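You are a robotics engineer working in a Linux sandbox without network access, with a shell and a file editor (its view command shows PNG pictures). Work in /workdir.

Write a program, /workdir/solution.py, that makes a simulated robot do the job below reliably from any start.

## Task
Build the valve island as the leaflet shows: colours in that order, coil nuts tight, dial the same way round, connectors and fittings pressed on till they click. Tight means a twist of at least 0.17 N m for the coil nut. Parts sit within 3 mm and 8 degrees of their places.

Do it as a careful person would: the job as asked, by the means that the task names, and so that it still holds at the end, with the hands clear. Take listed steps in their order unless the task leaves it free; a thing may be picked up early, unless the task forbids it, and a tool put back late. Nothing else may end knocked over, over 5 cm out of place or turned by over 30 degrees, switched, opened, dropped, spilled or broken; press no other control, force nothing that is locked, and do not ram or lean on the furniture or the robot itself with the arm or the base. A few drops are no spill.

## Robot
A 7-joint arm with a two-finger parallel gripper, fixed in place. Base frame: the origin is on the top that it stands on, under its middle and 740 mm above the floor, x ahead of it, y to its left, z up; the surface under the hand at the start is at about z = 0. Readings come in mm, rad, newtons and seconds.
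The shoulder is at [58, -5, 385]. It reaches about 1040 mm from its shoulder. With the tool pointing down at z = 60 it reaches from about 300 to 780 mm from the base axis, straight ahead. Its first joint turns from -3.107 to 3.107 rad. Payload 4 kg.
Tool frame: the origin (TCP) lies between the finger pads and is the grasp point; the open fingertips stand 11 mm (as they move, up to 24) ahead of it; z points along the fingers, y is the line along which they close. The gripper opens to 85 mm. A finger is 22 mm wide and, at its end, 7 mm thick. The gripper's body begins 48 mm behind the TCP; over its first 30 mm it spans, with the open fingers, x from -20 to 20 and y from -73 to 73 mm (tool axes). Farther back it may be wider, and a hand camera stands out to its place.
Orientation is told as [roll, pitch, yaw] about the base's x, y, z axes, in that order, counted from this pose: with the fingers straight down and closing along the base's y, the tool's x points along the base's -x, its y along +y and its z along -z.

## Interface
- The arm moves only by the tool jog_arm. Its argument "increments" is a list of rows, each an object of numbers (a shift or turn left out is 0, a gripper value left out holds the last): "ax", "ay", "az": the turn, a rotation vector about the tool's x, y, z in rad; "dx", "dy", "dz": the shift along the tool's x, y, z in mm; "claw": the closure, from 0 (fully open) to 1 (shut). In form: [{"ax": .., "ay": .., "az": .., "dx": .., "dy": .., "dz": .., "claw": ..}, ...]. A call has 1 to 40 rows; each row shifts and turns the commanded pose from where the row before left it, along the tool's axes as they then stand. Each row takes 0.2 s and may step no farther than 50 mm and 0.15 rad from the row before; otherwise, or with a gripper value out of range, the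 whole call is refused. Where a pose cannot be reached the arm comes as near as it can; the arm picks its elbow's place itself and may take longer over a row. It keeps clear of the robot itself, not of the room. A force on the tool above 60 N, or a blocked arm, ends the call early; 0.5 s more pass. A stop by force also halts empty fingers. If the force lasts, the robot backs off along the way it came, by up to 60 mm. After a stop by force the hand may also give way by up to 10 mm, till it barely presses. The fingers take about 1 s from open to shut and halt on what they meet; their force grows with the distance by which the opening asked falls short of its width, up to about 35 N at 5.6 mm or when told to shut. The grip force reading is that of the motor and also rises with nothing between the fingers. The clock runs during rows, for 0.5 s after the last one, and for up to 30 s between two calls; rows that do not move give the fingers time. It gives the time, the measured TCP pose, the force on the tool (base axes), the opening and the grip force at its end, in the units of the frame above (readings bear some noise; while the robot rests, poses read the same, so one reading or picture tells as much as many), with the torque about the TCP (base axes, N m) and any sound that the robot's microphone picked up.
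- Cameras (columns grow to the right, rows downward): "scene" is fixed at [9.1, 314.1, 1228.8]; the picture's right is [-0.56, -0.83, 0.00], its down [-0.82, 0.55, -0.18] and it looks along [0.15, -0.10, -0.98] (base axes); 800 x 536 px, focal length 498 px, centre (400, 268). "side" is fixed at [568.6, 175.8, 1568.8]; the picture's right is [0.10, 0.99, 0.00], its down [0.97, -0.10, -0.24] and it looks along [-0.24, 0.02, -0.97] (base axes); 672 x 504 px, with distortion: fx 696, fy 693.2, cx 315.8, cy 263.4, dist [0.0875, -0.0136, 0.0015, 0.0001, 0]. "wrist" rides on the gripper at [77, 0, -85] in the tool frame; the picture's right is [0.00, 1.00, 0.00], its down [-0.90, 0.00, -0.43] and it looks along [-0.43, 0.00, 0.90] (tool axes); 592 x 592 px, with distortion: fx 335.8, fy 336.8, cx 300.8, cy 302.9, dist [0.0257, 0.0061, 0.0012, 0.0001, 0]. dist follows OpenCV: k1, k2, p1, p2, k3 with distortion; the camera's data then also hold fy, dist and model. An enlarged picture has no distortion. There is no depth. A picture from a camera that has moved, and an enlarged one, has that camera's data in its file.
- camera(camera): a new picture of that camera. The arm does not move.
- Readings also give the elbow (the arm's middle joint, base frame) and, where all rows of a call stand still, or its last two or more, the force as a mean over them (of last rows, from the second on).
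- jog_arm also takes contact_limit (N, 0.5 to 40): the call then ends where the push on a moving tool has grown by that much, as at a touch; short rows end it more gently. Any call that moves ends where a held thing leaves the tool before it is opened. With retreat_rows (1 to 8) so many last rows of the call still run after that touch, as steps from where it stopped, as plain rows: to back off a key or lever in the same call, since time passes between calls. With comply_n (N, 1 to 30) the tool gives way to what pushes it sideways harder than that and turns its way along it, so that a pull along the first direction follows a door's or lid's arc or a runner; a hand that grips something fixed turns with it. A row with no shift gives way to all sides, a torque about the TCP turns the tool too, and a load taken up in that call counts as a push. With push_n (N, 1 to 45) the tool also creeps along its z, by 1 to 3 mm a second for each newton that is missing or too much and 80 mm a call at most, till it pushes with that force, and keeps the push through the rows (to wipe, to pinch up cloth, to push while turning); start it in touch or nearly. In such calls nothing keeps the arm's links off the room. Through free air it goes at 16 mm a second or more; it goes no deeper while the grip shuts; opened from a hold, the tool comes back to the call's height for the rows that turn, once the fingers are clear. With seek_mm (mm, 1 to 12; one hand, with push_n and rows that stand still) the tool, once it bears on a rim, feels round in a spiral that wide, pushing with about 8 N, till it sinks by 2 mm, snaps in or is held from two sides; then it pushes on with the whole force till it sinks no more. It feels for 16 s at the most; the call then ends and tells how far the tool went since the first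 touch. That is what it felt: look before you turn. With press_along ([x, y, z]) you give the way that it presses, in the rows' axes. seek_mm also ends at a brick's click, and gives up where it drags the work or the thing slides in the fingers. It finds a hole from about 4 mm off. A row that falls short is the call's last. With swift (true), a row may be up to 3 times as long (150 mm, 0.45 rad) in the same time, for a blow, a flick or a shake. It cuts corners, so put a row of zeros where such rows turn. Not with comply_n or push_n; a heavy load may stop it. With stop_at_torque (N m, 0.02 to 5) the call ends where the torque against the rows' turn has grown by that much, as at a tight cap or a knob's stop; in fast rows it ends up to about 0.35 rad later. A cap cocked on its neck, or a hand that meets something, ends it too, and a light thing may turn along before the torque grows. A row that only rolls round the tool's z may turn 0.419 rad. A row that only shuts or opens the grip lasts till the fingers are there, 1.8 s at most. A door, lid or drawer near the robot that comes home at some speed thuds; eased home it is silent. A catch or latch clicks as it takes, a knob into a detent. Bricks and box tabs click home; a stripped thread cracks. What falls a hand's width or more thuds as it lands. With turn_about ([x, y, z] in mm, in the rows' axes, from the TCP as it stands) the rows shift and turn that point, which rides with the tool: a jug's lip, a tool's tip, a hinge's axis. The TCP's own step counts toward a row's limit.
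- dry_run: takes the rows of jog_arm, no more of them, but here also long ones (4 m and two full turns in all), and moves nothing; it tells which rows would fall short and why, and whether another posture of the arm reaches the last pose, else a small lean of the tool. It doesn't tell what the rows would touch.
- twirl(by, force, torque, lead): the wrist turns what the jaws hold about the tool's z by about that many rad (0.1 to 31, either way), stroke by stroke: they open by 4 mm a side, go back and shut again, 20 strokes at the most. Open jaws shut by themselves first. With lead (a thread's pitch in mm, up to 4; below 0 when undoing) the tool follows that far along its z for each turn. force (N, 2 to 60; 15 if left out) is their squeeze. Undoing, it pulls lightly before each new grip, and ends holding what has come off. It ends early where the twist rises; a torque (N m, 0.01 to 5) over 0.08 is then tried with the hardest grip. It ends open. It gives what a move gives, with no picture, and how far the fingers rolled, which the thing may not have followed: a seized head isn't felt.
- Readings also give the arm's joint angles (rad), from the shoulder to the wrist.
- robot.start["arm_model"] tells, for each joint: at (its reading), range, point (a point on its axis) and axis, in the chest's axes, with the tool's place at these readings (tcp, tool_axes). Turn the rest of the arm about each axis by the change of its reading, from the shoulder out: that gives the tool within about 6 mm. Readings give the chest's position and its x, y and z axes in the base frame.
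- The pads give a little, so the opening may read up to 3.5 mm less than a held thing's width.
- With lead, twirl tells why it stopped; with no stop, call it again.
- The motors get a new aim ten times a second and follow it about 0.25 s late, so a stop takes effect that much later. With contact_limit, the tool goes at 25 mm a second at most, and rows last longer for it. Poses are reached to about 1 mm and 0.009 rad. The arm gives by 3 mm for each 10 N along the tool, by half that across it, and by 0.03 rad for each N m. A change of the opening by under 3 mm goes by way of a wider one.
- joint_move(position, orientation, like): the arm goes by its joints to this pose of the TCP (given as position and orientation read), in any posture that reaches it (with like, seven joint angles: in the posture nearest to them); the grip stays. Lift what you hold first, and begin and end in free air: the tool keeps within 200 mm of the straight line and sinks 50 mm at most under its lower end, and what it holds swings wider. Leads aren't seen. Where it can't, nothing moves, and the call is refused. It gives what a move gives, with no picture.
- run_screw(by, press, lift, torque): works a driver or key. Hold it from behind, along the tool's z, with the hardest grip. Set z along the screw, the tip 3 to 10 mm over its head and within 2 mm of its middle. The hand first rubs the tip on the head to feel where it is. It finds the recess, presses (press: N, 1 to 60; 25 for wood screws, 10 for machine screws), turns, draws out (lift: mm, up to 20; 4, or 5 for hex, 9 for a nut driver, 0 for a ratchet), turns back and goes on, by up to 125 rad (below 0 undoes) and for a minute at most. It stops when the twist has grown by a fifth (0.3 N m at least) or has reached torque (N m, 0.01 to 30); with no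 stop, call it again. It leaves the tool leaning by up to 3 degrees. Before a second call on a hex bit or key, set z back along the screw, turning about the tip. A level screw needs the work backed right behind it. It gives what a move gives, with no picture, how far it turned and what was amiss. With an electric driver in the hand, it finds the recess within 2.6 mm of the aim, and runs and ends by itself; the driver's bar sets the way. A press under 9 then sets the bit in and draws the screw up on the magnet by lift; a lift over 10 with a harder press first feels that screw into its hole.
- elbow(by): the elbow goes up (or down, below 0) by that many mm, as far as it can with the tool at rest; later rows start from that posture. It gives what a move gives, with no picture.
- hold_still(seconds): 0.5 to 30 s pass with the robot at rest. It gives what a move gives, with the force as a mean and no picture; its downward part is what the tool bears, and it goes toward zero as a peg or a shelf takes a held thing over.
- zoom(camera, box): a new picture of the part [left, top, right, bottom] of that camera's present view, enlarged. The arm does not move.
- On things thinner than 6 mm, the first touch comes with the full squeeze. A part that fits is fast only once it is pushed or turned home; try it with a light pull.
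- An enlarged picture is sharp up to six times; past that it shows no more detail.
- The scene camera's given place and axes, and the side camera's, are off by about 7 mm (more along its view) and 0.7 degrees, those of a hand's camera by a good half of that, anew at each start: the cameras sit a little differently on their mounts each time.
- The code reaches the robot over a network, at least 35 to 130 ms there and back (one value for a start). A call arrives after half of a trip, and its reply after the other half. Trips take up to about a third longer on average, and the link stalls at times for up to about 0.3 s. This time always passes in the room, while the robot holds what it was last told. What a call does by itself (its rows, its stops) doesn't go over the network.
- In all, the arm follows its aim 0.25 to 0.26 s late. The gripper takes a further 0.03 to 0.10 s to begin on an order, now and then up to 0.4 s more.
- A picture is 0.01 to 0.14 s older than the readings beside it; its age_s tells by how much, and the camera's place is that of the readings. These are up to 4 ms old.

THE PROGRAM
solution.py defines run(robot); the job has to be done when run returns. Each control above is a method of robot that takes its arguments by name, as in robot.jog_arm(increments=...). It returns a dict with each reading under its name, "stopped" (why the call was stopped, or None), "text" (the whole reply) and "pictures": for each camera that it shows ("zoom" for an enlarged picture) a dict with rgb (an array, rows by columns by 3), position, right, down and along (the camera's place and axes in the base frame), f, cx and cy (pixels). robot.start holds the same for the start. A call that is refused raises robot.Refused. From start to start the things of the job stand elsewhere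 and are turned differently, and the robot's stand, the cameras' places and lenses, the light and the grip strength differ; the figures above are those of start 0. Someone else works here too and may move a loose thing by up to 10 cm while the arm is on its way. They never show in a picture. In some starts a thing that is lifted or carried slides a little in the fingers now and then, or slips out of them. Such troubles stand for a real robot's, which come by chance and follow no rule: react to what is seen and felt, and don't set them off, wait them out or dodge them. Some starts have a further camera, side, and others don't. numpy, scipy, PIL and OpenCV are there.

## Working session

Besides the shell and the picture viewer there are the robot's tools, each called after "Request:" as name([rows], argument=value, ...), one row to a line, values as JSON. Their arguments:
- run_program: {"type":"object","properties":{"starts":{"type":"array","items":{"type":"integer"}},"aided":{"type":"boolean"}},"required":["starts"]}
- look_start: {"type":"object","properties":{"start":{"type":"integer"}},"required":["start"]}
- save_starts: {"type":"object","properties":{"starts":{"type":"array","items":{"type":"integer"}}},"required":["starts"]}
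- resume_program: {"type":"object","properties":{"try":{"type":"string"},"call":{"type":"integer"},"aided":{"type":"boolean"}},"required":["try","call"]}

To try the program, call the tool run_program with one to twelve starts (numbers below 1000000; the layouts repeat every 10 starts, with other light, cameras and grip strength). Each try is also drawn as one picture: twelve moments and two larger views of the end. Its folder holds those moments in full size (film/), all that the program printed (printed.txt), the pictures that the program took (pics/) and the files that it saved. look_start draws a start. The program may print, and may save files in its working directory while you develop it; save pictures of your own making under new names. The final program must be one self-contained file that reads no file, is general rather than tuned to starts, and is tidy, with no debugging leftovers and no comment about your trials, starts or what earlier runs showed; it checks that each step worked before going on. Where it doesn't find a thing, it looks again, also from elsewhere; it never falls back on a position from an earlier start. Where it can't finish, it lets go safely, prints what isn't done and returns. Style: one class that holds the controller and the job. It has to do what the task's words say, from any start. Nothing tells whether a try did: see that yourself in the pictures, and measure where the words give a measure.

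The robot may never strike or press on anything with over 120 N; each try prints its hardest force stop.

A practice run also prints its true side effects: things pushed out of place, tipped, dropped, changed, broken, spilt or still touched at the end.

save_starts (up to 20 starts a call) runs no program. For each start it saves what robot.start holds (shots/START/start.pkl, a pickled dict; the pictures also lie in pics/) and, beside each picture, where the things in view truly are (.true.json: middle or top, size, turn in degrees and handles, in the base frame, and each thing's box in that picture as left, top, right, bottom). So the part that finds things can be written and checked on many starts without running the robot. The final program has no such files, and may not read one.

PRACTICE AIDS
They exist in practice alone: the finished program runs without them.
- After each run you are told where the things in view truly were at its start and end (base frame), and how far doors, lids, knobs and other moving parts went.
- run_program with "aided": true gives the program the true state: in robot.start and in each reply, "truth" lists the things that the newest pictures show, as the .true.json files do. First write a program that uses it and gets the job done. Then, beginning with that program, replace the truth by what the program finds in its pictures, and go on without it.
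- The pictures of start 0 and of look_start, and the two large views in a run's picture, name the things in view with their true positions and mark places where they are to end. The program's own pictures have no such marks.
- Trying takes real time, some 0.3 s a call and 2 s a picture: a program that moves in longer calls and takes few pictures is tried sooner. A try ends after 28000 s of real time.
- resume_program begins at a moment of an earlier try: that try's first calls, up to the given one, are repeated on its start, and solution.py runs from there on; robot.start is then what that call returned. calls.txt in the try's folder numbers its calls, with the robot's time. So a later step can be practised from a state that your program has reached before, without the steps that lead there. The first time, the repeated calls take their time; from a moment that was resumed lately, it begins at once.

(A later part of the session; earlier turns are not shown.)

```bash
cd /workdir; ls; ls dev; wc -l dev/p?.py
```

```text
__pycache__
dev
m1.png
m2.png
pics
runs
shots
solution.py
start0
ba.py
ba2.py
ba3.py
base0.py
base1.py
cal0.pkl
cal0.py
chroma.py
core.py
e1.py
e2.py
e3.py
e4.py
e5.py
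feat.py
full.py
grip.py
harness.py
k0.py
kin.py
leaflets.pkl
lg.sh
mk.sh
mock.py
mont.py
off.py
ortho.py
p1.py
p1_018.py
p2.py
p2_018.py
p3.py
p3_018.py
p3_old.py
p4.py
p4_018.py
pfit.py
resume.py
sol_017.py
stand.py
tplan.py
tri.py
truth.py
  408 dev/p1.py
  335 dev/p2.py
  313 dev/p3.py
  402 dev/p4.py
 1458 total
```

```bash
cd /workdir; cat dev/p1.py
```

```text
"""Builds the valve island that the leaflet shows, guided by the wrist camera and by touch.

Lengths are in mm, angles in rad, poses are 4 x 4 matrices. A part's frame has its origin at the
foot of the hole or socket it is mounted by, z up and x toward the back of the island.
"""
from functools import lru_cache
from itertools import islice, permutations, product
from types import SimpleNamespace as Rec

import cv2
import numpy as np
from numpy import pi
from numpy.linalg import inv, norm
from scipy.optimize import least_squares
from scipy.spatial.transform import Rotation


# ---------------------------------------------------------------- geometry

def shift(x=0.0, y=0.0, z=0.0):
    pose = np.eye(4)
    pose[:3, 3] = x, y, z
    return pose


def turn(x=0.0, y=0.0, z=0.0):
    pose = np.eye(4)
    pose[:3, :3] = cv2.Rodrigues(np.array([x, y, z], float))[0]
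    return pose


def frame(x_axis, y_axis, z_axis, origin):
    return np.vstack([np.column_stack([x_axis, y_axis, z_axis, origin]), [0, 0, 0, 1]])


def flat(x, y, yaw, z=0.0):
    return shift(x, y, z) @ turn(z=yaw)


def nudge(step):
    return shift(*step[:3]) @ turn(*step[3:])


def carry(pose, points):
    return np.asarray(points, float) @ pose[:3, :3].T + pose[:3, 3]


def rotvec(pose):
    return Rotation.from_matrix(pose[:3, :3]).as_rotvec()


def yaw_of(pose):
    return np.arctan2(pose[1, 0], pose[0, 0])


def tilt_of(pose):
    return np.arccos(np.clip(pose[2, 2], -1, 1))


def apart(a, b):
    """Distance and angle between two poses."""
    return norm(a[:3, 3] - b[:3, 3]), norm(rotvec(inv(a) @ b))


def wrap(angle):
    return (angle + pi) % (2 * pi) - pi


def box(x, y, z, pose=np.eye(4)):
    """A box given by its extents along the axes of a pose."""
    low, high = np.sort([x, y, z], axis=1).T
    middle = pose @ shift(*(low + high) / 2)
    half = (high - low) / 2
    corners = carry(middle, half * np.array(list(product((-1, 1), repeat=3))))
    return Rec(round=False, frame=middle, back=inv(middle), half=half, corners=corners)


def drum(radius, z, top_radius=None, pose=np.eye(4)):
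    """A cylinder or blunt cone round the z axis of a pose."""
    radii = np.array([radius, top_radius or radius], float)
    solid = box((-radii.max(), radii.max()), (-radii.max(), radii.max()), z, pose)
    solid.round, solid.radii = True, radii
    solid.corners = np.vstack([circle(r, h, pose, 20)[0] for r, h in zip(radii, z)])
    return solid


def moved(solid, pose):
    middle = pose @ solid.frame
    return Rec(**{**vars(solid), "frame": middle, "back": inv(middle), "corners": carry(pose, solid.corners)})


def distance(solid, points):
    """Signed distance of points from a solid."""
    local = carry(solid.back, points)
    over = np.abs(local) - solid.half
    if solid.round:
        radius = np.interp(local[..., 2], [-solid.half[2], solid.half[2]], solid.radii)
        over = np.stack([np.hypot(local[..., 0], local[..., 1]) - radius, over[..., 2]], -1)
    return norm(np.maximum(over, 0), axis=-1) + np.minimum(over.max(-1), 0)


def skin(solid, spacing):
    """Points spread over a solid's surface."""
    axes = [np.linspace(-h, h, int(2 * h / spacing) + 2) for h in solid.half]
    grid = np.stack(np.meshgrid(*axes), -1).reshape(-1, 3)
    grid = grid[np.isclose(np.abs(grid), solid.half).any(1)]
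    if solid.round:
        grid[:, :2] /= np.maximum(norm(grid[:, :2], axis=1, keepdims=True) / solid.half[0], 1)
    return carry(solid.frame, grid)


def hides(solid, points, eye):
    """Which points lie behind a solid as seen from the eye."""
    normals, limits = np.vstack([np.eye(3), -np.eye(3)]), np.tile(solid.half, 2)
    if solid.round:
        angles = np.arange(32) * pi / 16
        slope = (solid.radii[0] - solid.radii[1]) / (2 * solid.half[2])
        normals = np.vstack([normals, np.c_[np.cos(angles), np.sin(angles), np.full(32, slope)]])
        limits = np.r_[limits, np.full(32, solid.radii.mean())]
    start = carry(solid.back, points)
    room = limits - 0.15 - start @ normals.T
    rate = (carry(solid.back, eye) - start) @ normals.T
    cut = room / np.where(np.abs(rate) < 1e-9, 1e-9, rate)
    enter = np.where(rate < -1e-9, cut, 0).max(1)
    return enter < np.where(rate >= -1e-9, cut, 1).min(1)


def circle(radius, z, pose=np.eye(4), count=None):
    """Points and tangents along a circle."""
    angles = np.linspace(0, 2 * pi, count or max(20, int(4 * radius)), endpoint=False)
    cos, sin, one = np.cos(angles), np.sin(angles), np.ones_like(angles)
    return carry(pose, np.c_[radius * cos, radius * sin, z * one]), np.c_[-sin, cos, 0 * one] @ pose[:3, :3].T


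def segment(a, b, spacing=1.6):
    """Points and tangents along a straight edge."""
    a, b = np.array(a, float), np.array(b, float)
    count = max(3, int(norm(b - a) / spacing))
    steps = (np.arange(count)[:, None] + 1) / (count + 1)
    return a + steps * (b - a), np.tile((b - a) / norm(b - a), (count, 1))


def edges_of(solid, eye):
    """A solid's edges and, if it is round, its outline as seen from the eye."""
    if not solid.round:
        return [segment(solid.corners[i], solid.corners[i | bit])
                for i in range(8) for bit in (1, 2, 4) if not i & bit]
    heights = -solid.half[2], solid.half[2]
    found = [circle(r, h, solid.frame) for r, h in zip(solid.radii, heights)]
    x, y, z = carry(solid.back, eye)
    radius = solid.radii.mean() + (solid.radii[1] - solid.radii[0]) * z / (2 * solid.half[2])
    if np.hypot(x, y) > 1.3 * abs(radius):
        for side in (-1, 1):
            angle = np.arctan2(y, x) + side * np.arccos(radius / np.hypot(x, y))
            ends = [(r * np.cos(angle), r * np.sin(angle), h) for r, h in zip(solid.radii, heights)]
            found.append(segment(*carry(solid.frame, ends)))
    return found


# ---------------------------------------------------------------- the robot

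DOWN = turn(y=pi)                       # fingers down, closing along y
SHOULDER = np.array([60.0, 0.0, 385.0])
HAND_LENGTH, UPPER_ARM, FOREARM, LINK_RADIUS = 309.5, 420.8, 314.3, 50.0
WRIST_REACH = 243.0, 725.0              # least and greatest distance of the wrist from the shoulder
FULLY_OPEN = 85.0
MAST = [drum(30, (100, 900), pose=shift(-58, 175)), box((-75, 38), (122, 230), (772, 890))]
STAND = MAST + [box((-90, 122), (-131, 218), (68, 101)), drum(120, (0, 14)), drum(52, (100, 430), pose=shift(60))]


def fingertip(gap):
    """How far the fingertips stand ahead of the TCP at an opening."""
    return np.interp(gap, [0, 17, 25, 35, 43, 54, 65, 75, 85],
                     [24.0, 24.2, 23.9, 23.2, 22.2, 20.4, 17.9, 14.8, 10.9])


def fingers(gap):
    """Boxes round both fingers and the palm, in the tool frame."""
    tip, inner, elbow = fingertip(gap), gap / 2, 63 + 0.15 * gap
    pieces = [(11, inner, inner + 7.3, tip - 38, tip), (8, inner + 7, inner + 14, tip - 46, tip - 6.5),
              (19.5, inner - 1, inner + 15, tip - 58, tip - 39), (14, inner + 14, inner + 34, tip - 58, tip - 46),
              (19.5, inner - 4, (inner + 40 + elbow) / 2, tip - 72, tip - 58),
              (19.5, 0.3 * inner, elbow, -84, tip - 72)]
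    return [box((-wide, wide), (side * y0, side * y1), (z0, z1))
            for side in (-1, 1) for wide, y0, y1, z0, z1 in pieces] + [box((-20, 20), (-25, 25), (-75, -48))]


HAND_BODY = [box((-20, 20), (-72, 72), (-100, -84)), drum(43, (-145, -98)), box((-55, -30), (-13, 13), (-125, -85)),
             box((58, 99), (-14, 14), (-120, -83)), box((0, 78), (-46, 46), (-190, -135)), drum(48, (-350, -145))]


@lru_cache(None)
def hand_points(gap, fine=True):
    """Points over the whole hand at an opening, in the tool frame."""
    spacing = 4 if fine else 14
    return np.vstack([skin(solid, spacing) for solid in fingers(gap)]
                     + [skin(solid, spacing + norm(solid.half) / 7) for solid in HAND_BODY])


def clearance(points, solids, enough=30):
    """The least distance of points from solids, up to what is enough."""
    low, high = points.min(0), points.max(0)
    for solid in solids:
        own_low, own_high = solid.corners.min(0) - max(enough, 0), solid.corners.max(0) + max(enough, 0)
        if (own_low < high).all() and (own_high > low).all():
            near = points[((points > own_low) & (points < own_high)).all(1)]
            enough = min(enough, distance(solid, near).min(initial=enough))
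    return enough


def straight(start, goal, step):
    """Tool poses in small steps along a straight line."""
    count = int(max(np.divide(apart(start, goal), (step, 0.13)))) + 1
    way, spin = goal[:3, 3] - start[:3, 3], rotvec(inv(start) @ goal)
    return [shift(*way * part) @ start @ turn(*spin * part) for part in np.arange(1, count + 1) / count]


def over_table(bearing, radius, height=350.0):
    """A tool pose with the fingers down and the camera on the far side of the hand."""
    return shift(*SHOULDER[:2]) @ turn(z=bearing) @ flat(radius, 0, pi, height) @ DOWN


def arm_of(start):
    """The arm's joints and its tool, in the base frame."""
    model, chest = start["arm_model"], frame(*start["chest axes"], start["chest position"])
    axes = np.array(model["axis"]) @ chest[:3, :3].T
    return Rec(at=np.array(model["at"]), range=np.array(model["range"]), points=carry(chest, model["point"]),
               axes=axes / norm(axes, axis=1, keepdims=True), tool=chest @ frame(*model["tool_axes"], model["tcp"]))


def tool_at(arm, joints):
    """The tool's pose at joint angles, and how it moves with each of them."""
    chain, axes, points = np.eye(4), [], []
    for axis, point, angle in zip(arm.axes, arm.points, joints - arm.at):
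        axes.append(chain[:3, :3] @ axis)
        points.append(carry(chain, point))
        link = turn(*axis * angle)
        link[:3, 3] = point - link[:3, :3] @ point
        chain = chain @ link
    tool = chain @ arm.tool
    return tool, np.c_[np.cross(axes, tool[:3, 3] - points), axes].T


def upright_posture(pose):
    """Rough joint angles for a tool pose with the elbow straight up, or None if the wrist cannot be there."""
    x, y, z = pose[:3, 3] - HAND_LENGTH * pose[:3, 2] - SHOULDER
    span, bearing = np.sqrt(x * x + y * y + z * z), np.arctan2(y, x)
    if not WRIST_REACH[0] < span < WRIST_REACH[1] or abs(bearing) > 2.3:
        return None
    elbow = np.arccos((span ** 2 - UPPER_ARM ** 2 - FOREARM ** 2) / (2 * UPPER_ARM * FOREARM))
    shoulder = np.arccos(z / span) - np.arcsin(FOREARM * np.sin(elbow) / span)
    local = turn(z=-bearing) @ pose
    pitch = pi - np.arctan2(local[0, 2], -local[2, 2])
    twist = np.arctan2(local[1, 0] + local[0, 1], local[0, 0] - local[1, 1])
    return np.array([bearing, shoulder, 0, elbow, 0, pitch - shoulder - elbow, twist])


def clear_of_mast(joints, pose, margin=20):
    """Whether the upper arm and the forearm keep a margin from the robot's mast."""
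    bearing, lean = joints[:2]
    elbow = SHOULDER + UPPER_ARM * np.array([np.sin(lean) * np.cos(bearing), np.sin(lean) * np.sin(bearing), np.cos(lean)])
    links = np.vstack([np.linspace(elbow, end, 16) for end in (SHOULDER, pose[:3, 3] - HAND_LENGTH * pose[:3, 2])])
    return all(distance(solid, links).min() > LINK_RADIUS + margin for solid in MAST)


def solve_joints(arm, pose, wanted, stiffness):
    """The joint angles that reach a tool pose and lie nearest to the wanted ones, or None."""
    joints, weights, pull = wanted.copy(), np.array([1, 1, 1, 300, 300, 300]), np.diag(stiffness)
    for _ in range(25):
        tool, slopes = tool_at(arm, joints)
        miss = np.r_[pose[:3, 3] - tool[:3, 3], rotvec(pose @ inv(tool))] * weights
        step = np.linalg.lstsq(np.vstack([slopes * weights[:, None], pull, 0.7 * np.eye(7)]),
                               np.r_[miss, pull @ (wanted - joints), np.zeros(7)], rcond=None)[0]
        joints += step * min(1, 0.3 / (np.abs(step).max() + 1e-9))
        if np.abs(step).max() < 2e-3:
            break
    return joints if norm(miss) < 1 else None


def posture_for(arm, pose, near=None):
    """Joint angles for a tool pose, near the given ones or with the elbow up and swung aside as needed; or None."""
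    upright = upright_posture(pose)
    if upright is None or upright[1] < 0.08:
        return None
    wanted = upright if near is None else near
    needed = [0.3, 0.2, 1.9, 0.002, 1.2, 0.05, 0.08] if near is None else 0
    for swing in (0, 0.3, 0.6, 0.9):
        stiffness = [2 if swing else 0.6, 0.2, 1.2, 0.2, 1, 0.2, 0.4 + 4 * max(abs(wanted[6]) - 2.2, 0)]
        joints = solve_joints(arm, pose, wanted - swing * np.array([1, 0, 1, 0, 0, 0, 0]), stiffness)
        if joints is None:
            break
        if (np.minimum(joints - arm.range[:, 0], arm.range[:, 1] - joints) > needed).all() and clear_of_mast(joints, pose, 32):
            return joints
    return None


# ---------------------------------------------------------------- the parts and the island

def outline(x, y, z, pose=np.eye(4)):
    """The edges of a printed rectangle."""
    corners = carry(pose, [(x[0], y[0], z), (x[1], y[0], z), (x[1], y[1], z), (x[0], y[1], z)])
    return [segment(a, b, 0.8) for a, b in zip(corners, np.roll(corners, 1, 0))]


def resting(part, pose):
    """A part's pose, turned as given, when it lies on the table with its middle over the origin."""
    return shift(*-carry(pose, part.middle)[:2], -carry(pose, part.points)[:, 2].min()) @ pose


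FORWARD = turn(y=-pi / 2)               # z toward the front of the island
ENDWAYS, ANY_WAY = (pi, 0.0), tuple(np.arange(24) * pi / 12)
ON_LEFT, ON_RIGHT, ON_BACK, ON_HEAD = turn(x=-pi / 2), turn(x=pi / 2), turn(y=pi / 2), turn(y=pi)
LENGTHWISE, HEIGHTWISE = turn(z=pi / 2), turn(x=pi / 2)

# solids, marks: what the camera sees of it; rests: how else it may lie after a fall.
# To mount it: width between the fingers; tips: x and z of the fingertips; grips: the ways round it can be
# held; alike: turns that leave it the same; entry: how far over its seat it meets the stud, plug or nipple;
# lean: how far the hand may lean on it.
# To move it: pinches, each a frame with y along the closing fingers and a width; spins: turns that leave them the same.
PARTS = {
    "body": Rec(
        solids=[box((-46.9, 18.8), (-14.85, 14.85), (0, 24)), drum(4.5, (47, 49.2), pose=shift(z=12.2) @ FORWARD)],
        marks=[circle(r, z, shift(x), round(9 * r)) for r, x in ((4.5, 0), (3.5, -32)) for z in (0, 24)],
        rests=[ON_LEFT, ON_BACK], width=30, tips=[(-22, 10), (-28, 10), (-33, 10)], grips=ENDWAYS, alike=(0,), entry=63, lean=0.33,
        pinches=[(shift(-14, 0, 12), 30), (shift(-15.2, 0, 12.2) @ LENGTHWISE, 68), (shift(-14, 0, 12) @ HEIGHTWISE, 24)],
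        spins=(0,)),
    "coil": Rec(
        solids=[box((-17, 16.9), (-13.8, 13.8), (0, 29.9)), box((-47, -17), (-13.7, 13.7), (0, 13.7)),
                box((-35.7, -30.5), (-5, 5), (13.7, 22.6))],
        marks=[circle(4.4, z, count=40) for z in (0, 29.9)],
        rests=[ON_LEFT, ON_RIGHT, ON_BACK, turn(y=-2.77), ON_HEAD],
        width=28, tips=[(-5, 10), (-2, 16)], grips=ENDWAYS, alike=(0,), entry=39, lean=0.33,
        pinches=[(shift(-4, 0, 14), 28), (shift(-15, 0, 9) @ LENGTHWISE, 64), (shift(-4, 0, 15) @ HEIGHTWISE, 30)],
        spins=(0,)),
    "nut": Rec(
        solids=[drum(11.45, (0, 14))], marks=[circle(4.3, z, count=40) for z in (0, 14)], rests=[ON_BACK],
        width=23.5, tips=[(0, 2.5), (0, 5)], grips=(pi,), alike=ANY_WAY, entry=9, lean=0.035,
        pinches=[(shift(z=7), 23.5), (shift(z=7) @ HEIGHTWISE, 14)], spins=ANY_WAY),
    "connector": Rec(
        solids=[box((-10.9, 10.9), (-10.9, 10.9), (0, 26)), drum(5.9, (10.9, 19), 4.3, shift(z=17) @ FORWARD)],
        marks=[circle(3.4, 26)], rests=[turn(y=-1.0), ON_LEFT, ON_RIGHT, ON_BACK, ON_HEAD],
        width=22, tips=[(0, 7), (0, 12)], grips=ENDWAYS, alike=(0,), entry=9, lean=0.33,
        pinches=[(shift(z=13), 22), (shift(-4, 0, 17) @ LENGTHWISE, 30), (shift(z=13) @ HEIGHTWISE, 26)], spins=(0,)),
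    "silencer": Rec(
        solids=[drum(9.4, (0, 12.2)), drum(9.1, (12.2, 32.3), 7.6)], marks=[], rests=[turn(y=1.66), ON_HEAD],
        width=19, tips=[(0, 3), (0, 7)], grips=(pi,), alike=ANY_WAY, entry=10, lean=0.33,
        pinches=[(shift(z=13), 19), (shift(z=16) @ HEIGHTWISE, 32)], spins=ANY_WAY),
    "cap": Rec(
        solids=[drum(9.9, (0, 20)), drum(11.3, (20, 23.6))], marks=[], rests=[turn(y=1.5), ON_HEAD],
        width=22.5, tips=[(0, 8), (0, 13)], grips=(pi,), alike=ANY_WAY, entry=10, lean=0.33,
        pinches=[(shift(z=13), 21.5), (shift(z=12) @ HEIGHTWISE, 24)], spins=ANY_WAY),
    "gauge": Rec(
        solids=[drum(10.6, (0, 13.9)), drum(18.9, (13.9, 29.4))],
        marks=[circle(17.1, 29.4), *outline((-13.6, -9.6), (-4, 4), 29.4), *outline((2, 12.4), (-0.6, 0.6), 29.4, turn(z=0.75 * pi))],
        rests=[turn(y=1.03), ON_BACK, ON_HEAD], width=38, tips=[(0, 13), (0, 17)], grips=ANY_WAY, alike=(0,), entry=10, lean=0.33,
        pinches=[(shift(z=21), 38), (shift(z=14.7) @ HEIGHTWISE, 29)], spins=ANY_WAY),
}
for _part in PARTS.values():
    _part.points = np.vstack([skin(solid, 5) for solid in _part.solids] + [solid.corners for solid in _part.solids])
    _part.middle = (_part.points.min(0) + _part.points.max(0)) / 2
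    _part.radius = norm(_part.points - _part.middle, axis=1).max()
    _part.rests = [resting(_part, pose) for pose in [np.eye(4), *_part.rests]]

# The island's frame lies on the table, under the stud of station 1.
DECK, STUD_TOP, SHOULDER_TOP = 38.0, 101.0, 41.6
STATIONS = [0.0, -54.0, -108.0, -162.0]
STACK = [("coil", 0, 24), ("nut", 0, 54), ("connector", -33, 38)]       # on each body: kind, x, height over the deck
PORTS = np.array([(x, y, DECK + 0.3) for y in STATIONS for x in (15, -17)])
NIPPLES = np.array([(x, y, SHOULDER_TOP) for x, y in ((10, -218), (-38, -218), (-40, -278), (6, -278))])
MANIFOLD = [box((-66, 38), (-346, 62), (0, 9)), box((-59, 31), (-310, 30), (0, DECK)), box((-70, -59), (-182, 20), (10, 30))]
MANIFOLD += [drum(4, (DECK, STUD_TOP), pose=shift(y=y)) for y in STATIONS]
MANIFOLD += [drum(3, (DECK, 68), pose=shift(-32, y)) for y in STATIONS]
MANIFOLD += [drum(radius, (DECK, top), pose=shift(x, y)) for x, y, _ in NIPPLES for radius, top in ((10.5, SHOULDER_TOP), (5, 52))]


# The leaflet's frame lies on the table under the middle of its foot. On its page, x runs right and y up.
PAGE = turn(z=-pi / 2) @ turn(x=pi / 3)
LEAFLET = Rec(solids=[box((-212.5, 212.5), (0, 301), (-3, 0), PAGE)], marks=[])
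LEAFLET_ROOM = [box((-217, 217), (-3, 305), (-12, 3), PAGE), box((-217, 217), (0, 240), (-135, 0), PAGE)]
DRAWN_BODIES = np.array([(-40 + 15 * station, 56.3 - 3.1 * station, 0) for station in range(4)])
DRAWN_NIPPLES = np.array([(92.5 - 0.3085 * y, 50.5 + 0.3085 * x, 0) for x, y, _ in NIPPLES])


def hold_of(part, tip, way, lean):
    """The tool's pose in a part's frame, leaning about the line along which the fingers close."""
    return shift(tip[0], 0, tip[1]) @ turn(z=way) @ turn(y=lean) @ DOWN @ shift(z=-fingertip(part.width))


def holds_for_moving(part, pose, rest):
    """The ways to take a part from a pose and set it down as in a rest, the surest first: hold, width and rest."""
    options = []
    for (pinch, width), spin, way in product(part.pinches, part.spins, ENDWAYS):
        axes, ends = turn(z=spin) @ pinch, (pose, rest @ turn(z=-spin))
        slopes = [abs((end @ axes)[2, 1]) for end in ends]
        for pitch in np.arange(64) * pi / 32 if slopes[0] < 0.55 and slopes[1] < 0.1 else ():
            aim = axes @ turn(y=pitch) @ turn(z=way)
            lean = max(tilt_of(end @ aim @ DOWN) for end in ends)
            for depth, aside in product((7, 4, 1, -2), (0, -3, 3)) if lean < 1.1 else ():
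                hold = aim @ shift(aside, 0, depth - fingertip(width))
                if min(carry(end @ hold, hand_points(round(width), False))[:, 2].min() for end in ends) > 2:
                    options.append((lean + 2 * sum(slopes) + 0.005 * width - 0.04 * depth, hold, width, ends[1]))
                    break
    return [option[1:] for option in sorted(options, key=lambda option: option[0])]


def title(name):
    kind, colour = name
    return f"{colour} {kind}" if colour else kind
```

```bash
cd /workdir; cat dev/p2.py
```

```text
# ---------------------------------------------------------------- pictures

def lens_of(picture):
    return np.array([[picture["f"], 0, picture["cx"]], [0, picture.get("fy", picture["f"]), picture["cy"]], [0, 0, 1]])


def view_of(picture, tool, mount, screens=()):
    """A picture without distortion, with the camera's place and the solids that may be in its way."""
    rgb, lens, pose = np.ascontiguousarray(picture["rgb"]), lens_of(picture), tool @ mount
    if "dist" in picture:
        distortion = np.array(picture["dist"], float)
        lens = cv2.getOptimalNewCameraMatrix(lens, distortion, rgb.shape[1::-1], 0)[0]
        rgb = cv2.undistort(rgb, lens_of(picture), distortion, None, lens)
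    tone = np.log(cv2.GaussianBlur(rgb.astype(np.float32), (0, 0), 0.8) + 6)
    return Rec(tone=tone, size=np.array(rgb.shape[1::-1]), focal=np.diag(lens)[:2], centre=lens[:2, 2],
               tool=tool, pose=pose, back=inv(pose), eye=pose[:3, 3], screens=screens)


def project(view, points):
    local = carry(view.back, points)
    return local[..., :2] / np.maximum(local[..., 2:], 1) * view.focal + view.centre


def sight(view, pixels, plane):
    """Where the rays through pixels meet the xy plane of a pose, in that pose's axes."""
    camera = inv(plane) @ view.pose
    across = (np.asarray(pixels, float) - view.centre) / view.focal
    rays = across @ camera[:3, :2].T + camera[:3, 2]
    return camera[:3, 3] + rays * camera[2, 3] / np.maximum(-rays[..., 2:], 1e-3)


def framed(view, pixels, border=4):
    return ((pixels >= border) & (pixels < view.size - border)).all(-1)


def lattice(xs, ys):
    """A grid of points in the xy plane, with a row for each y."""
    return np.stack(np.meshgrid(xs, ys, [0.0]), -1)[:, :, 0]


def sample(image, pixels):
    """An image's values at a grid of pixels."""
    pixels = pixels.astype(np.float32)
    return cv2.remap(image, pixels[..., 0], pixels[..., 1], cv2.INTER_LINEAR, borderMode=cv2.BORDER_REPLICATE)


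def hue(tone):
    """Warmth, greenness and lightness. Shade alters only the last."""
    red, green, blue = np.moveaxis(tone, -1, 0)
    return np.stack([red - blue, green - (red + blue) / 2, (red + green + blue) / 3], -1)


def hidden(solids, points, eye):
    covered = np.zeros(len(points), bool)
    rays = points - eye
    for solid in solids:
        middle = solid.frame[:3, 3] - eye
        along = np.clip(rays @ middle / (rays ** 2).sum(1), 0, 1)
        near = norm(rays * along[:, None] - middle, axis=1) < norm(solid.half)
        covered[near] |= hides(solid, points[near], eye)
    return covered


def grown(solid, by):
    return Rec(**{**vars(solid), "half": solid.half + by, "radii": getattr(solid, "radii", 0) + by})


def open_table(view):
    """The pixels whose rays reach the table's level near the robot without meeting a screen."""
    grid = np.stack(np.meshgrid(*[np.arange(1.5, size, 4) for size in view.size]), -1)
    points = sight(view, grid.reshape(-1, 2), shift(z=1)) + [0, 0, 1]
    free = (norm(points - SHOULDER, axis=1) < 1150) & (norm(points[:, :2] - view.eye[:2], axis=1) < 1.4 * view.eye[2])
    free &= ~hidden([grown(solid, 4) for solid in view.screens], points, view.eye)
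    free = free.reshape(grid.shape[:2]).astype(np.uint8)
    return cv2.resize(free, tuple(view.size), interpolation=cv2.INTER_NEAREST).astype(bool)


def patches(mask, least):
    """Each connected patch of a mask as an array of pixels."""
    count, labels, stats, _ = cv2.connectedComponentsWithStats(mask.astype(np.uint8))
    for label in range(1, count):
        left, top, width, height, area = stats[label]
        if area >= least:
            yield np.argwhere(labels[top:top + height, left:left + width] == label)[:, ::-1] + [left, top]


def black_dots(view, plane):
    """Middles, in pixels, of the whole black dots of a port's size on a plane."""
    light = view.tone.mean(-1)
    size = int(14 * view.focal[0] / (view.eye[2] - plane[2, 3])) | 1
    depth = cv2.morphologyEx(np.exp(light), cv2.MORPH_CLOSE, np.ones((size, size), np.uint8)) / np.exp(light)
    found = []
    for pixels in patches(depth > 1.7, 12):
        spots = sight(view, pixels, plane)[:, :2]
        radii = 2 * np.sqrt(np.maximum(np.linalg.eigvalsh(np.cov(spots.T)), 0))
        slack = 0.15 + 0.7 * view.eye[2] / view.focal[0]
        if framed(view, pixels).all() and np.ptp(radii) < slack and abs(radii.mean() - 4) < 0.3 + slack:
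            found.append(project(view, carry(plane, np.r_[spots.mean(0), 0])))
    return np.reshape(found, (-1, 2))


def align(model, seen):
    """The flat pose that best carries model points onto seen ones."""
    a, b = [p[:, 0] + 1j * p[:, 1] for p in (model, seen)]
    spin = np.exp(1j * np.angle(np.vdot(a - a.mean(), b - b.mean())))
    origin = b.mean() - spin * a.mean()
    return flat(origin.real, origin.imag, np.angle(spin))


def find_manifold(view):
    """The island's frame, from the pattern of brass nipples and black ports, or None."""
    colour = hue(view.tone)
    colour -= np.median(colour, (0, 1))
    brass = [sight(view, p.mean(0), shift(z=SHOULDER_TOP))
             for p in patches((colour[..., 0] > 0.6) & (colour[..., 1] > 0.08), 60)]
    dots = sight(view, black_dots(view, shift(z=DECK)), shift(z=DECK))
    best, most = None, 7
    for nipple, dot, own_nipple, own_dot in product(brass, dots, NIPPLES[2:], PORTS[:6]):
        if abs(norm(nipple - dot) - norm((own_nipple - own_dot)[:2])) > 6:
            continue
        pose = align(np.array([own_nipple, own_dot]), np.array([nipple, dot]))
        pairs = [(own, seen) for group, found in ((NIPPLES, brass), (PORTS, dots))
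                 for own, seen in product(group, found) if norm((carry(pose, own) - seen)[:2]) < 6]
        if len(pairs) > most:
            best, most = align(*np.swapaxes(pairs, 0, 1)), len(pairs)
    return best


# Warmth, greenness and lightness beside the table's, share of warm pixels, and area in mm^2.
LOOKS = {
    ("body", "red"): (1.49, -0.65, -0.8, 0.8, 2700), ("body", "green"): (-0.18, 0.72, -0.75, 0, 2600),
    ("body", "blue"): (-1.04, 0.06, -0.45, 0, 2600), ("body", "yellow"): (1.42, 0.36, -0.15, 0.8, 2700),
    ("coil", None): (0.21, -0.03, -0.88, 0, 1950), ("nut", None): (1.14, 0.26, -0.4, 0.7, 660),
    ("connector", None): (0.17, -0.02, -0.05, 0.06, 600), ("silencer", None): (0.52, 0, -0.72, 0.4, 520),
    ("cap", None): (0.98, -0.4, -0.5, 0.7, 720), ("gauge", None): (0.24, -0.01, 0.33, 0, 1220),
}


def beside_table(view, free):
    """A view's colours less the table's, and the pixels that stand out from it."""
    colour = hue(view.tone)
    colour -= np.median(colour[free], 0)
    differs = (colour[..., 0] > 0.09) | (colour[..., 0] < -0.25) | (colour[..., 1] > 0.15)
    differs = cv2.morphologyEx(differs.astype(np.uint8), cv2.MORPH_OPEN, np.ones((2, 2), np.uint8))
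    return colour, cv2.morphologyEx(differs, cv2.MORPH_CLOSE, np.ones((3, 3), np.uint8)).astype(bool)


def table_edges(view, colour, free):
    """The bearing and distance from the base of each edge of the table that a view shows."""
    outward = np.arange(0, 1100, 4)
    for bearing in (0, pi / 2, pi, -pi / 2):
        pixels = project(view, carry(turn(z=bearing), lattice(outward, np.arange(-900, 900, 10))))
        shades = sample(np.where(free[..., None], colour, np.nan), pixels)
        shades[~framed(view, pixels)] = np.nan
        inner = np.roll(shades, 2, 1)
        changes = [(np.roll(shades, -steps, 1) - inner) / (0.033, np.inf, -0.45) for steps in (1, 3, 6, 10)]
        change = np.min(np.max(changes, -1), 0)
        ends = ((change > 1) & (np.abs(inner[..., 0]) < 0.07)).sum(0)
        ends *= ends > 0.6 * np.isfinite(change).sum(0)
        if ends.max() >= 15:
            yield bearing, outward[ends.argmax()]


def find_things(view, colour, differs, free):
    """The things that stand out from the table, each with the part it most resembles."""
    inside = cv2.erode(free.astype(np.uint8), np.ones((3, 3), np.uint8), borderValue=0)
    found = []
    for pixels in patches(differs & free, 30):
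        columns, rows = pixels.T
        outline = sight(view, cv2.convexHull(pixels)[:, 0], shift(z=14))[:, :2].astype(np.float32)
        (x, y), size, degrees = cv2.minAreaRect(outline)
        area, whole = cv2.contourArea(outline), inside[rows, columns].all()
        if area < 200 or min(size) < 10 or max(size) > 130:
            continue
        shades = colour[rows, columns]
        look = np.r_[np.median(shades, 0), np.mean(shades[:, 0] > 0.6)]
        unlike = {name: np.hypot(norm((look - own[:4]) / [0.25, 0.13, 0.35, 0.2]),
                                 np.log(area / own[4]) / (0.3 if whole or area > own[4] else 0.9))
                  for name, own in LOOKS.items()}
        name = min(unlike, key=unlike.get)
        if whole or unlike[name] < 2:
            spot = np.array([x, y, 14])
            hull = box((-size[0] / 2, size[0] / 2), (-size[1] / 2, size[1] / 2), (0, 34), flat(x, y, np.radians(degrees)))
            blur = norm(spot - view.eye) ** 3 / view.eye[2] ** 2 * (1 if whole else 3)
            found.append(Rec(name=name, unlike=unlike, spot=spot, solids=[hull], blur=blur, pose=None))
    return found


def thing_at(name, pose):
    """An entry for the list of loose things, for a known part at a pose."""
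    part = PARTS[name[0]]
    return Rec(name=name, unlike={other: 9 * (other != name) for other in LOOKS}, blur=np.inf, pose=pose,
               spot=np.r_[carry(pose, part.middle)[:2], 14], solids=[moved(solid, pose) for solid in part.solids])


def shown_edges(part, pose, view):
    """Points and tangents on those edges of a part that a view can show."""
    eye = carry(inv(pose), view.eye)
    pieces = [edge for solid in part.solids for edge in edges_of(solid, eye)] + part.marks
    points, tangents = map(np.vstack, zip(*pieces))
    placed = carry(pose, points)
    shown = framed(view, project(view, placed)) & ~hidden(part.solids, points, eye) & ~hidden(view.screens, placed, view.eye)
    return placed[shown], tangents[shown] @ pose[:3, :3].T


def match_edges(view, points, tangents, reach):
    """For each edge point: how far to its side the picture's edge lies, how strong that is, and which way it faces."""
    rays = points - view.eye
    sideways = np.cross(rays, tangents)
    square = norm(sideways, axis=1) / norm(rays, axis=1)
    sideways /= np.maximum(norm(sideways, axis=1, keepdims=True), 1e-9)
    pitch = max(0.15, 0.7 * norm(rays, axis=1).mean() / view.focal[0])
    steps = pitch * np.arange(-int(reach / pitch) - 3, int(reach / pitch) + 4)
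    grid = points[:, None] + steps[:, None] * sideways[:, None]
    profile = sum(sample(view.tone, project(view, grid + slide * tangents[:, None])) for slide in (-0.5, 0, 0.5)) / 3
    change = norm(profile[:, 2:] - profile[:, :-2], axis=-1)
    before, at, after = change[:, :-2], change[:, 1:-1], change[:, 2:]
    strength = np.where((at >= before) & (at > after), at ** 2 / (at ** 2 + 0.07 ** 2), 0)
    best = np.arange(len(points)), (strength * at ** 0.25 * np.exp(-(steps[2:-2] / reach) ** 2)).argmax(1)
    fine = 0.5 * (before - after)[best] / np.minimum((before - 2 * at + after)[best], -1e-6)
    return steps[2:-2][best[1]] + pitch * np.clip(fine, -1, 1), strength[best] * (square > 0.25), sideways


def fit_edges(part, pose, views, pivot, spread, reaches=(4, 3, 2, 1.2, 0.8)):
    """Moves a part about a pivot, within a spread, onto its edges in the views. Gives its pose and the share that match."""
    spread, total, share = np.array(spread, float), np.zeros(6), 0.0
    for reach in reaches:
        shown = [(view, *shown_edges(part, pose, view)) for view in views]
        matches = [(points, *match_edges(view, points, tangents, reach)) for view, points, tangents in shown if len(points) >= 12]
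        if not matches:
            return pose, 0.0
        points, miss, weight, sideways = map(np.concatenate, zip(*matches))
        sideways = sideways @ pivot[:3, :3]
        slope, step = np.c_[sideways, np.cross(carry(inv(pivot), points), sideways)] * spread, np.zeros(6)
        for _ in range(6):
            trust = weight / (1 + ((miss - slope @ step) / (0.3 * reach)) ** 2)
            step = np.linalg.solve(slope.T * trust @ slope + np.eye(6), slope.T @ (trust * miss) - total)
        total += step
        pose = pivot @ nudge(step * spread) @ inv(pivot) @ pose
        share = np.mean(weight * np.exp(-((miss - slope @ step) / 0.5) ** 2))
    return pose, share


SLIDING, LEANING = (5, 5, 0, 0, 0, 0.3), (5, 5, 5, 0.25, 0.25, 0.3)     # spreads for a part that lies flat, or not


def refit(part, pose, views, spread=SLIDING, reaches=(4, 3, 2, 1.2, 0.8)):
    return fit_edges(part, pose, views, shift(*carry(pose, part.middle)), spread, reaches)


def best_fits(fits, count):
    return sorted(fits, key=lambda fit: -fit[1])[:count]


def locate(part, spot, views, rest):
    """The pose of a part that lies as in a rest near a spot on the table, and the share of its edges that match."""
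    ways = (0,) if len(part.alike) > 1 and abs(rest[2, 2]) > 0.99 else ANY_WAY
    rough = best_fits([refit(part, flat(*spot[:2], way) @ rest, views[:1], reaches=(6, 4, 2)) for way in ways], 6)
    return best_fits([refit(part, pose, views, reaches=(3, 2, 1.2, 0.8)) for pose, _ in rough], 1)[0]


def locate_fallen(part, spot, views):
    """The same for a part that may lie on any side or lean on something."""
    fits = best_fits([locate(part, spot, views, rest) for rest in part.rests], 3)
    pose, share = best_fits([refit(part, pose, views, LEANING, (6, 4, 3, 2, 1.2, 0.8)) for pose, _ in fits], 1)[0]
    return (pose, share) if share > fits[0][1] + 0.15 else fits[0]


def find_leaflet(view, island):
    """The leaflet's frame, from the pale band that its foot makes on the table behind the island, or None."""
    colour = hue(view.tone)
    table = sample(colour, project(view, carry(island, lattice(np.arange(50, 110, 4), np.arange(-400, 100, 4)))))
    colour -= np.median(table, (0, 1))
    paper = np.where((colour[..., 0] > 0.12) & (colour[..., 2] > 0), 1, -1) * open_table(view)
    foot = -np.ones((241, 21), np.float32)
    foot[14:-14, 10:] = 1
    grid, best, most = lattice(np.arange(-140, 141, 2), np.arange(-440, 441, 2)), None, 0.6 * foot.size
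    for yaw in np.arange(-0.5, 0.5, 0.01):
        place = island @ flat(200, -140, yaw)
        pixels = project(view, carry(place, grid))
        scores = cv2.matchTemplate(sample(paper.astype(np.float32), pixels) * framed(view, pixels), foot, cv2.TM_CCORR)
        row, column = np.unravel_index(scores.argmax(), scores.shape)
        if scores.max() > most:
            best, most = place @ shift(*grid[row + 120, column + 10]), scores.max()
    if best is not None:
        return fit_edges(LEAFLET, best, [view], best, (8, 8, 0, 0, 0, 0.03), (12, 8, 5, 3))[0]
    return None


def print_round(view, page, point, reach):
    """The colours of a square of the page's lowest panels, beside the paper's, at five pixels a millimetre."""
    steps = np.arange(-reach, reach + 0.1, 0.2)
    square, blank = point + lattice(steps, steps), lattice(point[0] + np.arange(-15, 15), (14, 17, 78, 81))
    ink, paper = [hue(sample(view.tone, project(view, carry(page, grid)))) for grid in (square, blank)]
    return ink - np.median(paper, (0, 1))


INKS = {"red": (0.6, -0.34), "green": (-0.17, 0.36), "blue": (-0.66, -0.06), "yellow": (0.74, 0.17)}


def read_colours(view, page):
    """The colours of the valve bodies in the drawing of the finished island, from station 1 on, or None."""
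    seen = np.array([np.median(print_round(view, page, point, 2), (0, 1))[:2] for point in DRAWN_BODIES])
    misses = {order: norm(seen - [INKS[name] for name in order], axis=1) for order in permutations(INKS)}
    order = min(misses, key=lambda order: misses[order].sum())
    return order if misses[order].max() < 0.3 else None


def read_dial(light):
    """How a drawn dial is turned, from its label lying toward the bottom of the page, or None."""
    bright = light > np.percentile(light, (30, 90)).mean()
    (x, y), radius = cv2.minEnclosingCircle(max(patches(bright, 1), key=len).astype(np.float32))
    rows, columns = np.indices(light.shape)
    spokes = columns - x + 1j * (rows - y)
    ring = np.abs(np.abs(spokes) / radius - 0.63) < 0.1
    dark = np.maximum(np.median(light[ring]) - light[ring], 0) ** 3
    label = 1j * np.sum(dark * spokes[ring] / np.abs(spokes[ring])) / (dark.sum() + 1e-9)
    if abs(radius - 24.5) > 3 or abs(label) < 0.85:
        return None
    quarter = np.round(np.angle(label) / (pi / 2)) * pi / 2
    return quarter if abs(np.angle(label) - quarter) < 0.2 else np.angle(label)


def read_fittings(view, page):
    """The kind and turn of the fitting on each nipple in the drawing from above, or None."""
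    middles = np.array([np.median(print_round(view, page, point, 2), (0, 1)) for point in DRAWN_NIPPLES])
    cap, gauge = middles[:, 1].argmin(), middles[:, 2].argmax()
    dial = read_dial(print_round(view, page, DRAWN_NIPPLES[gauge], 8)[..., 2])
    if cap == gauge or middles[cap, 1] > -0.25 or dial is None:
        return None
    fittings = [("silencer", 0.0)] * len(NIPPLES)
    fittings[cap], fittings[gauge] = ("cap", 0.0), ("gauge", dial)
    return fittings
```

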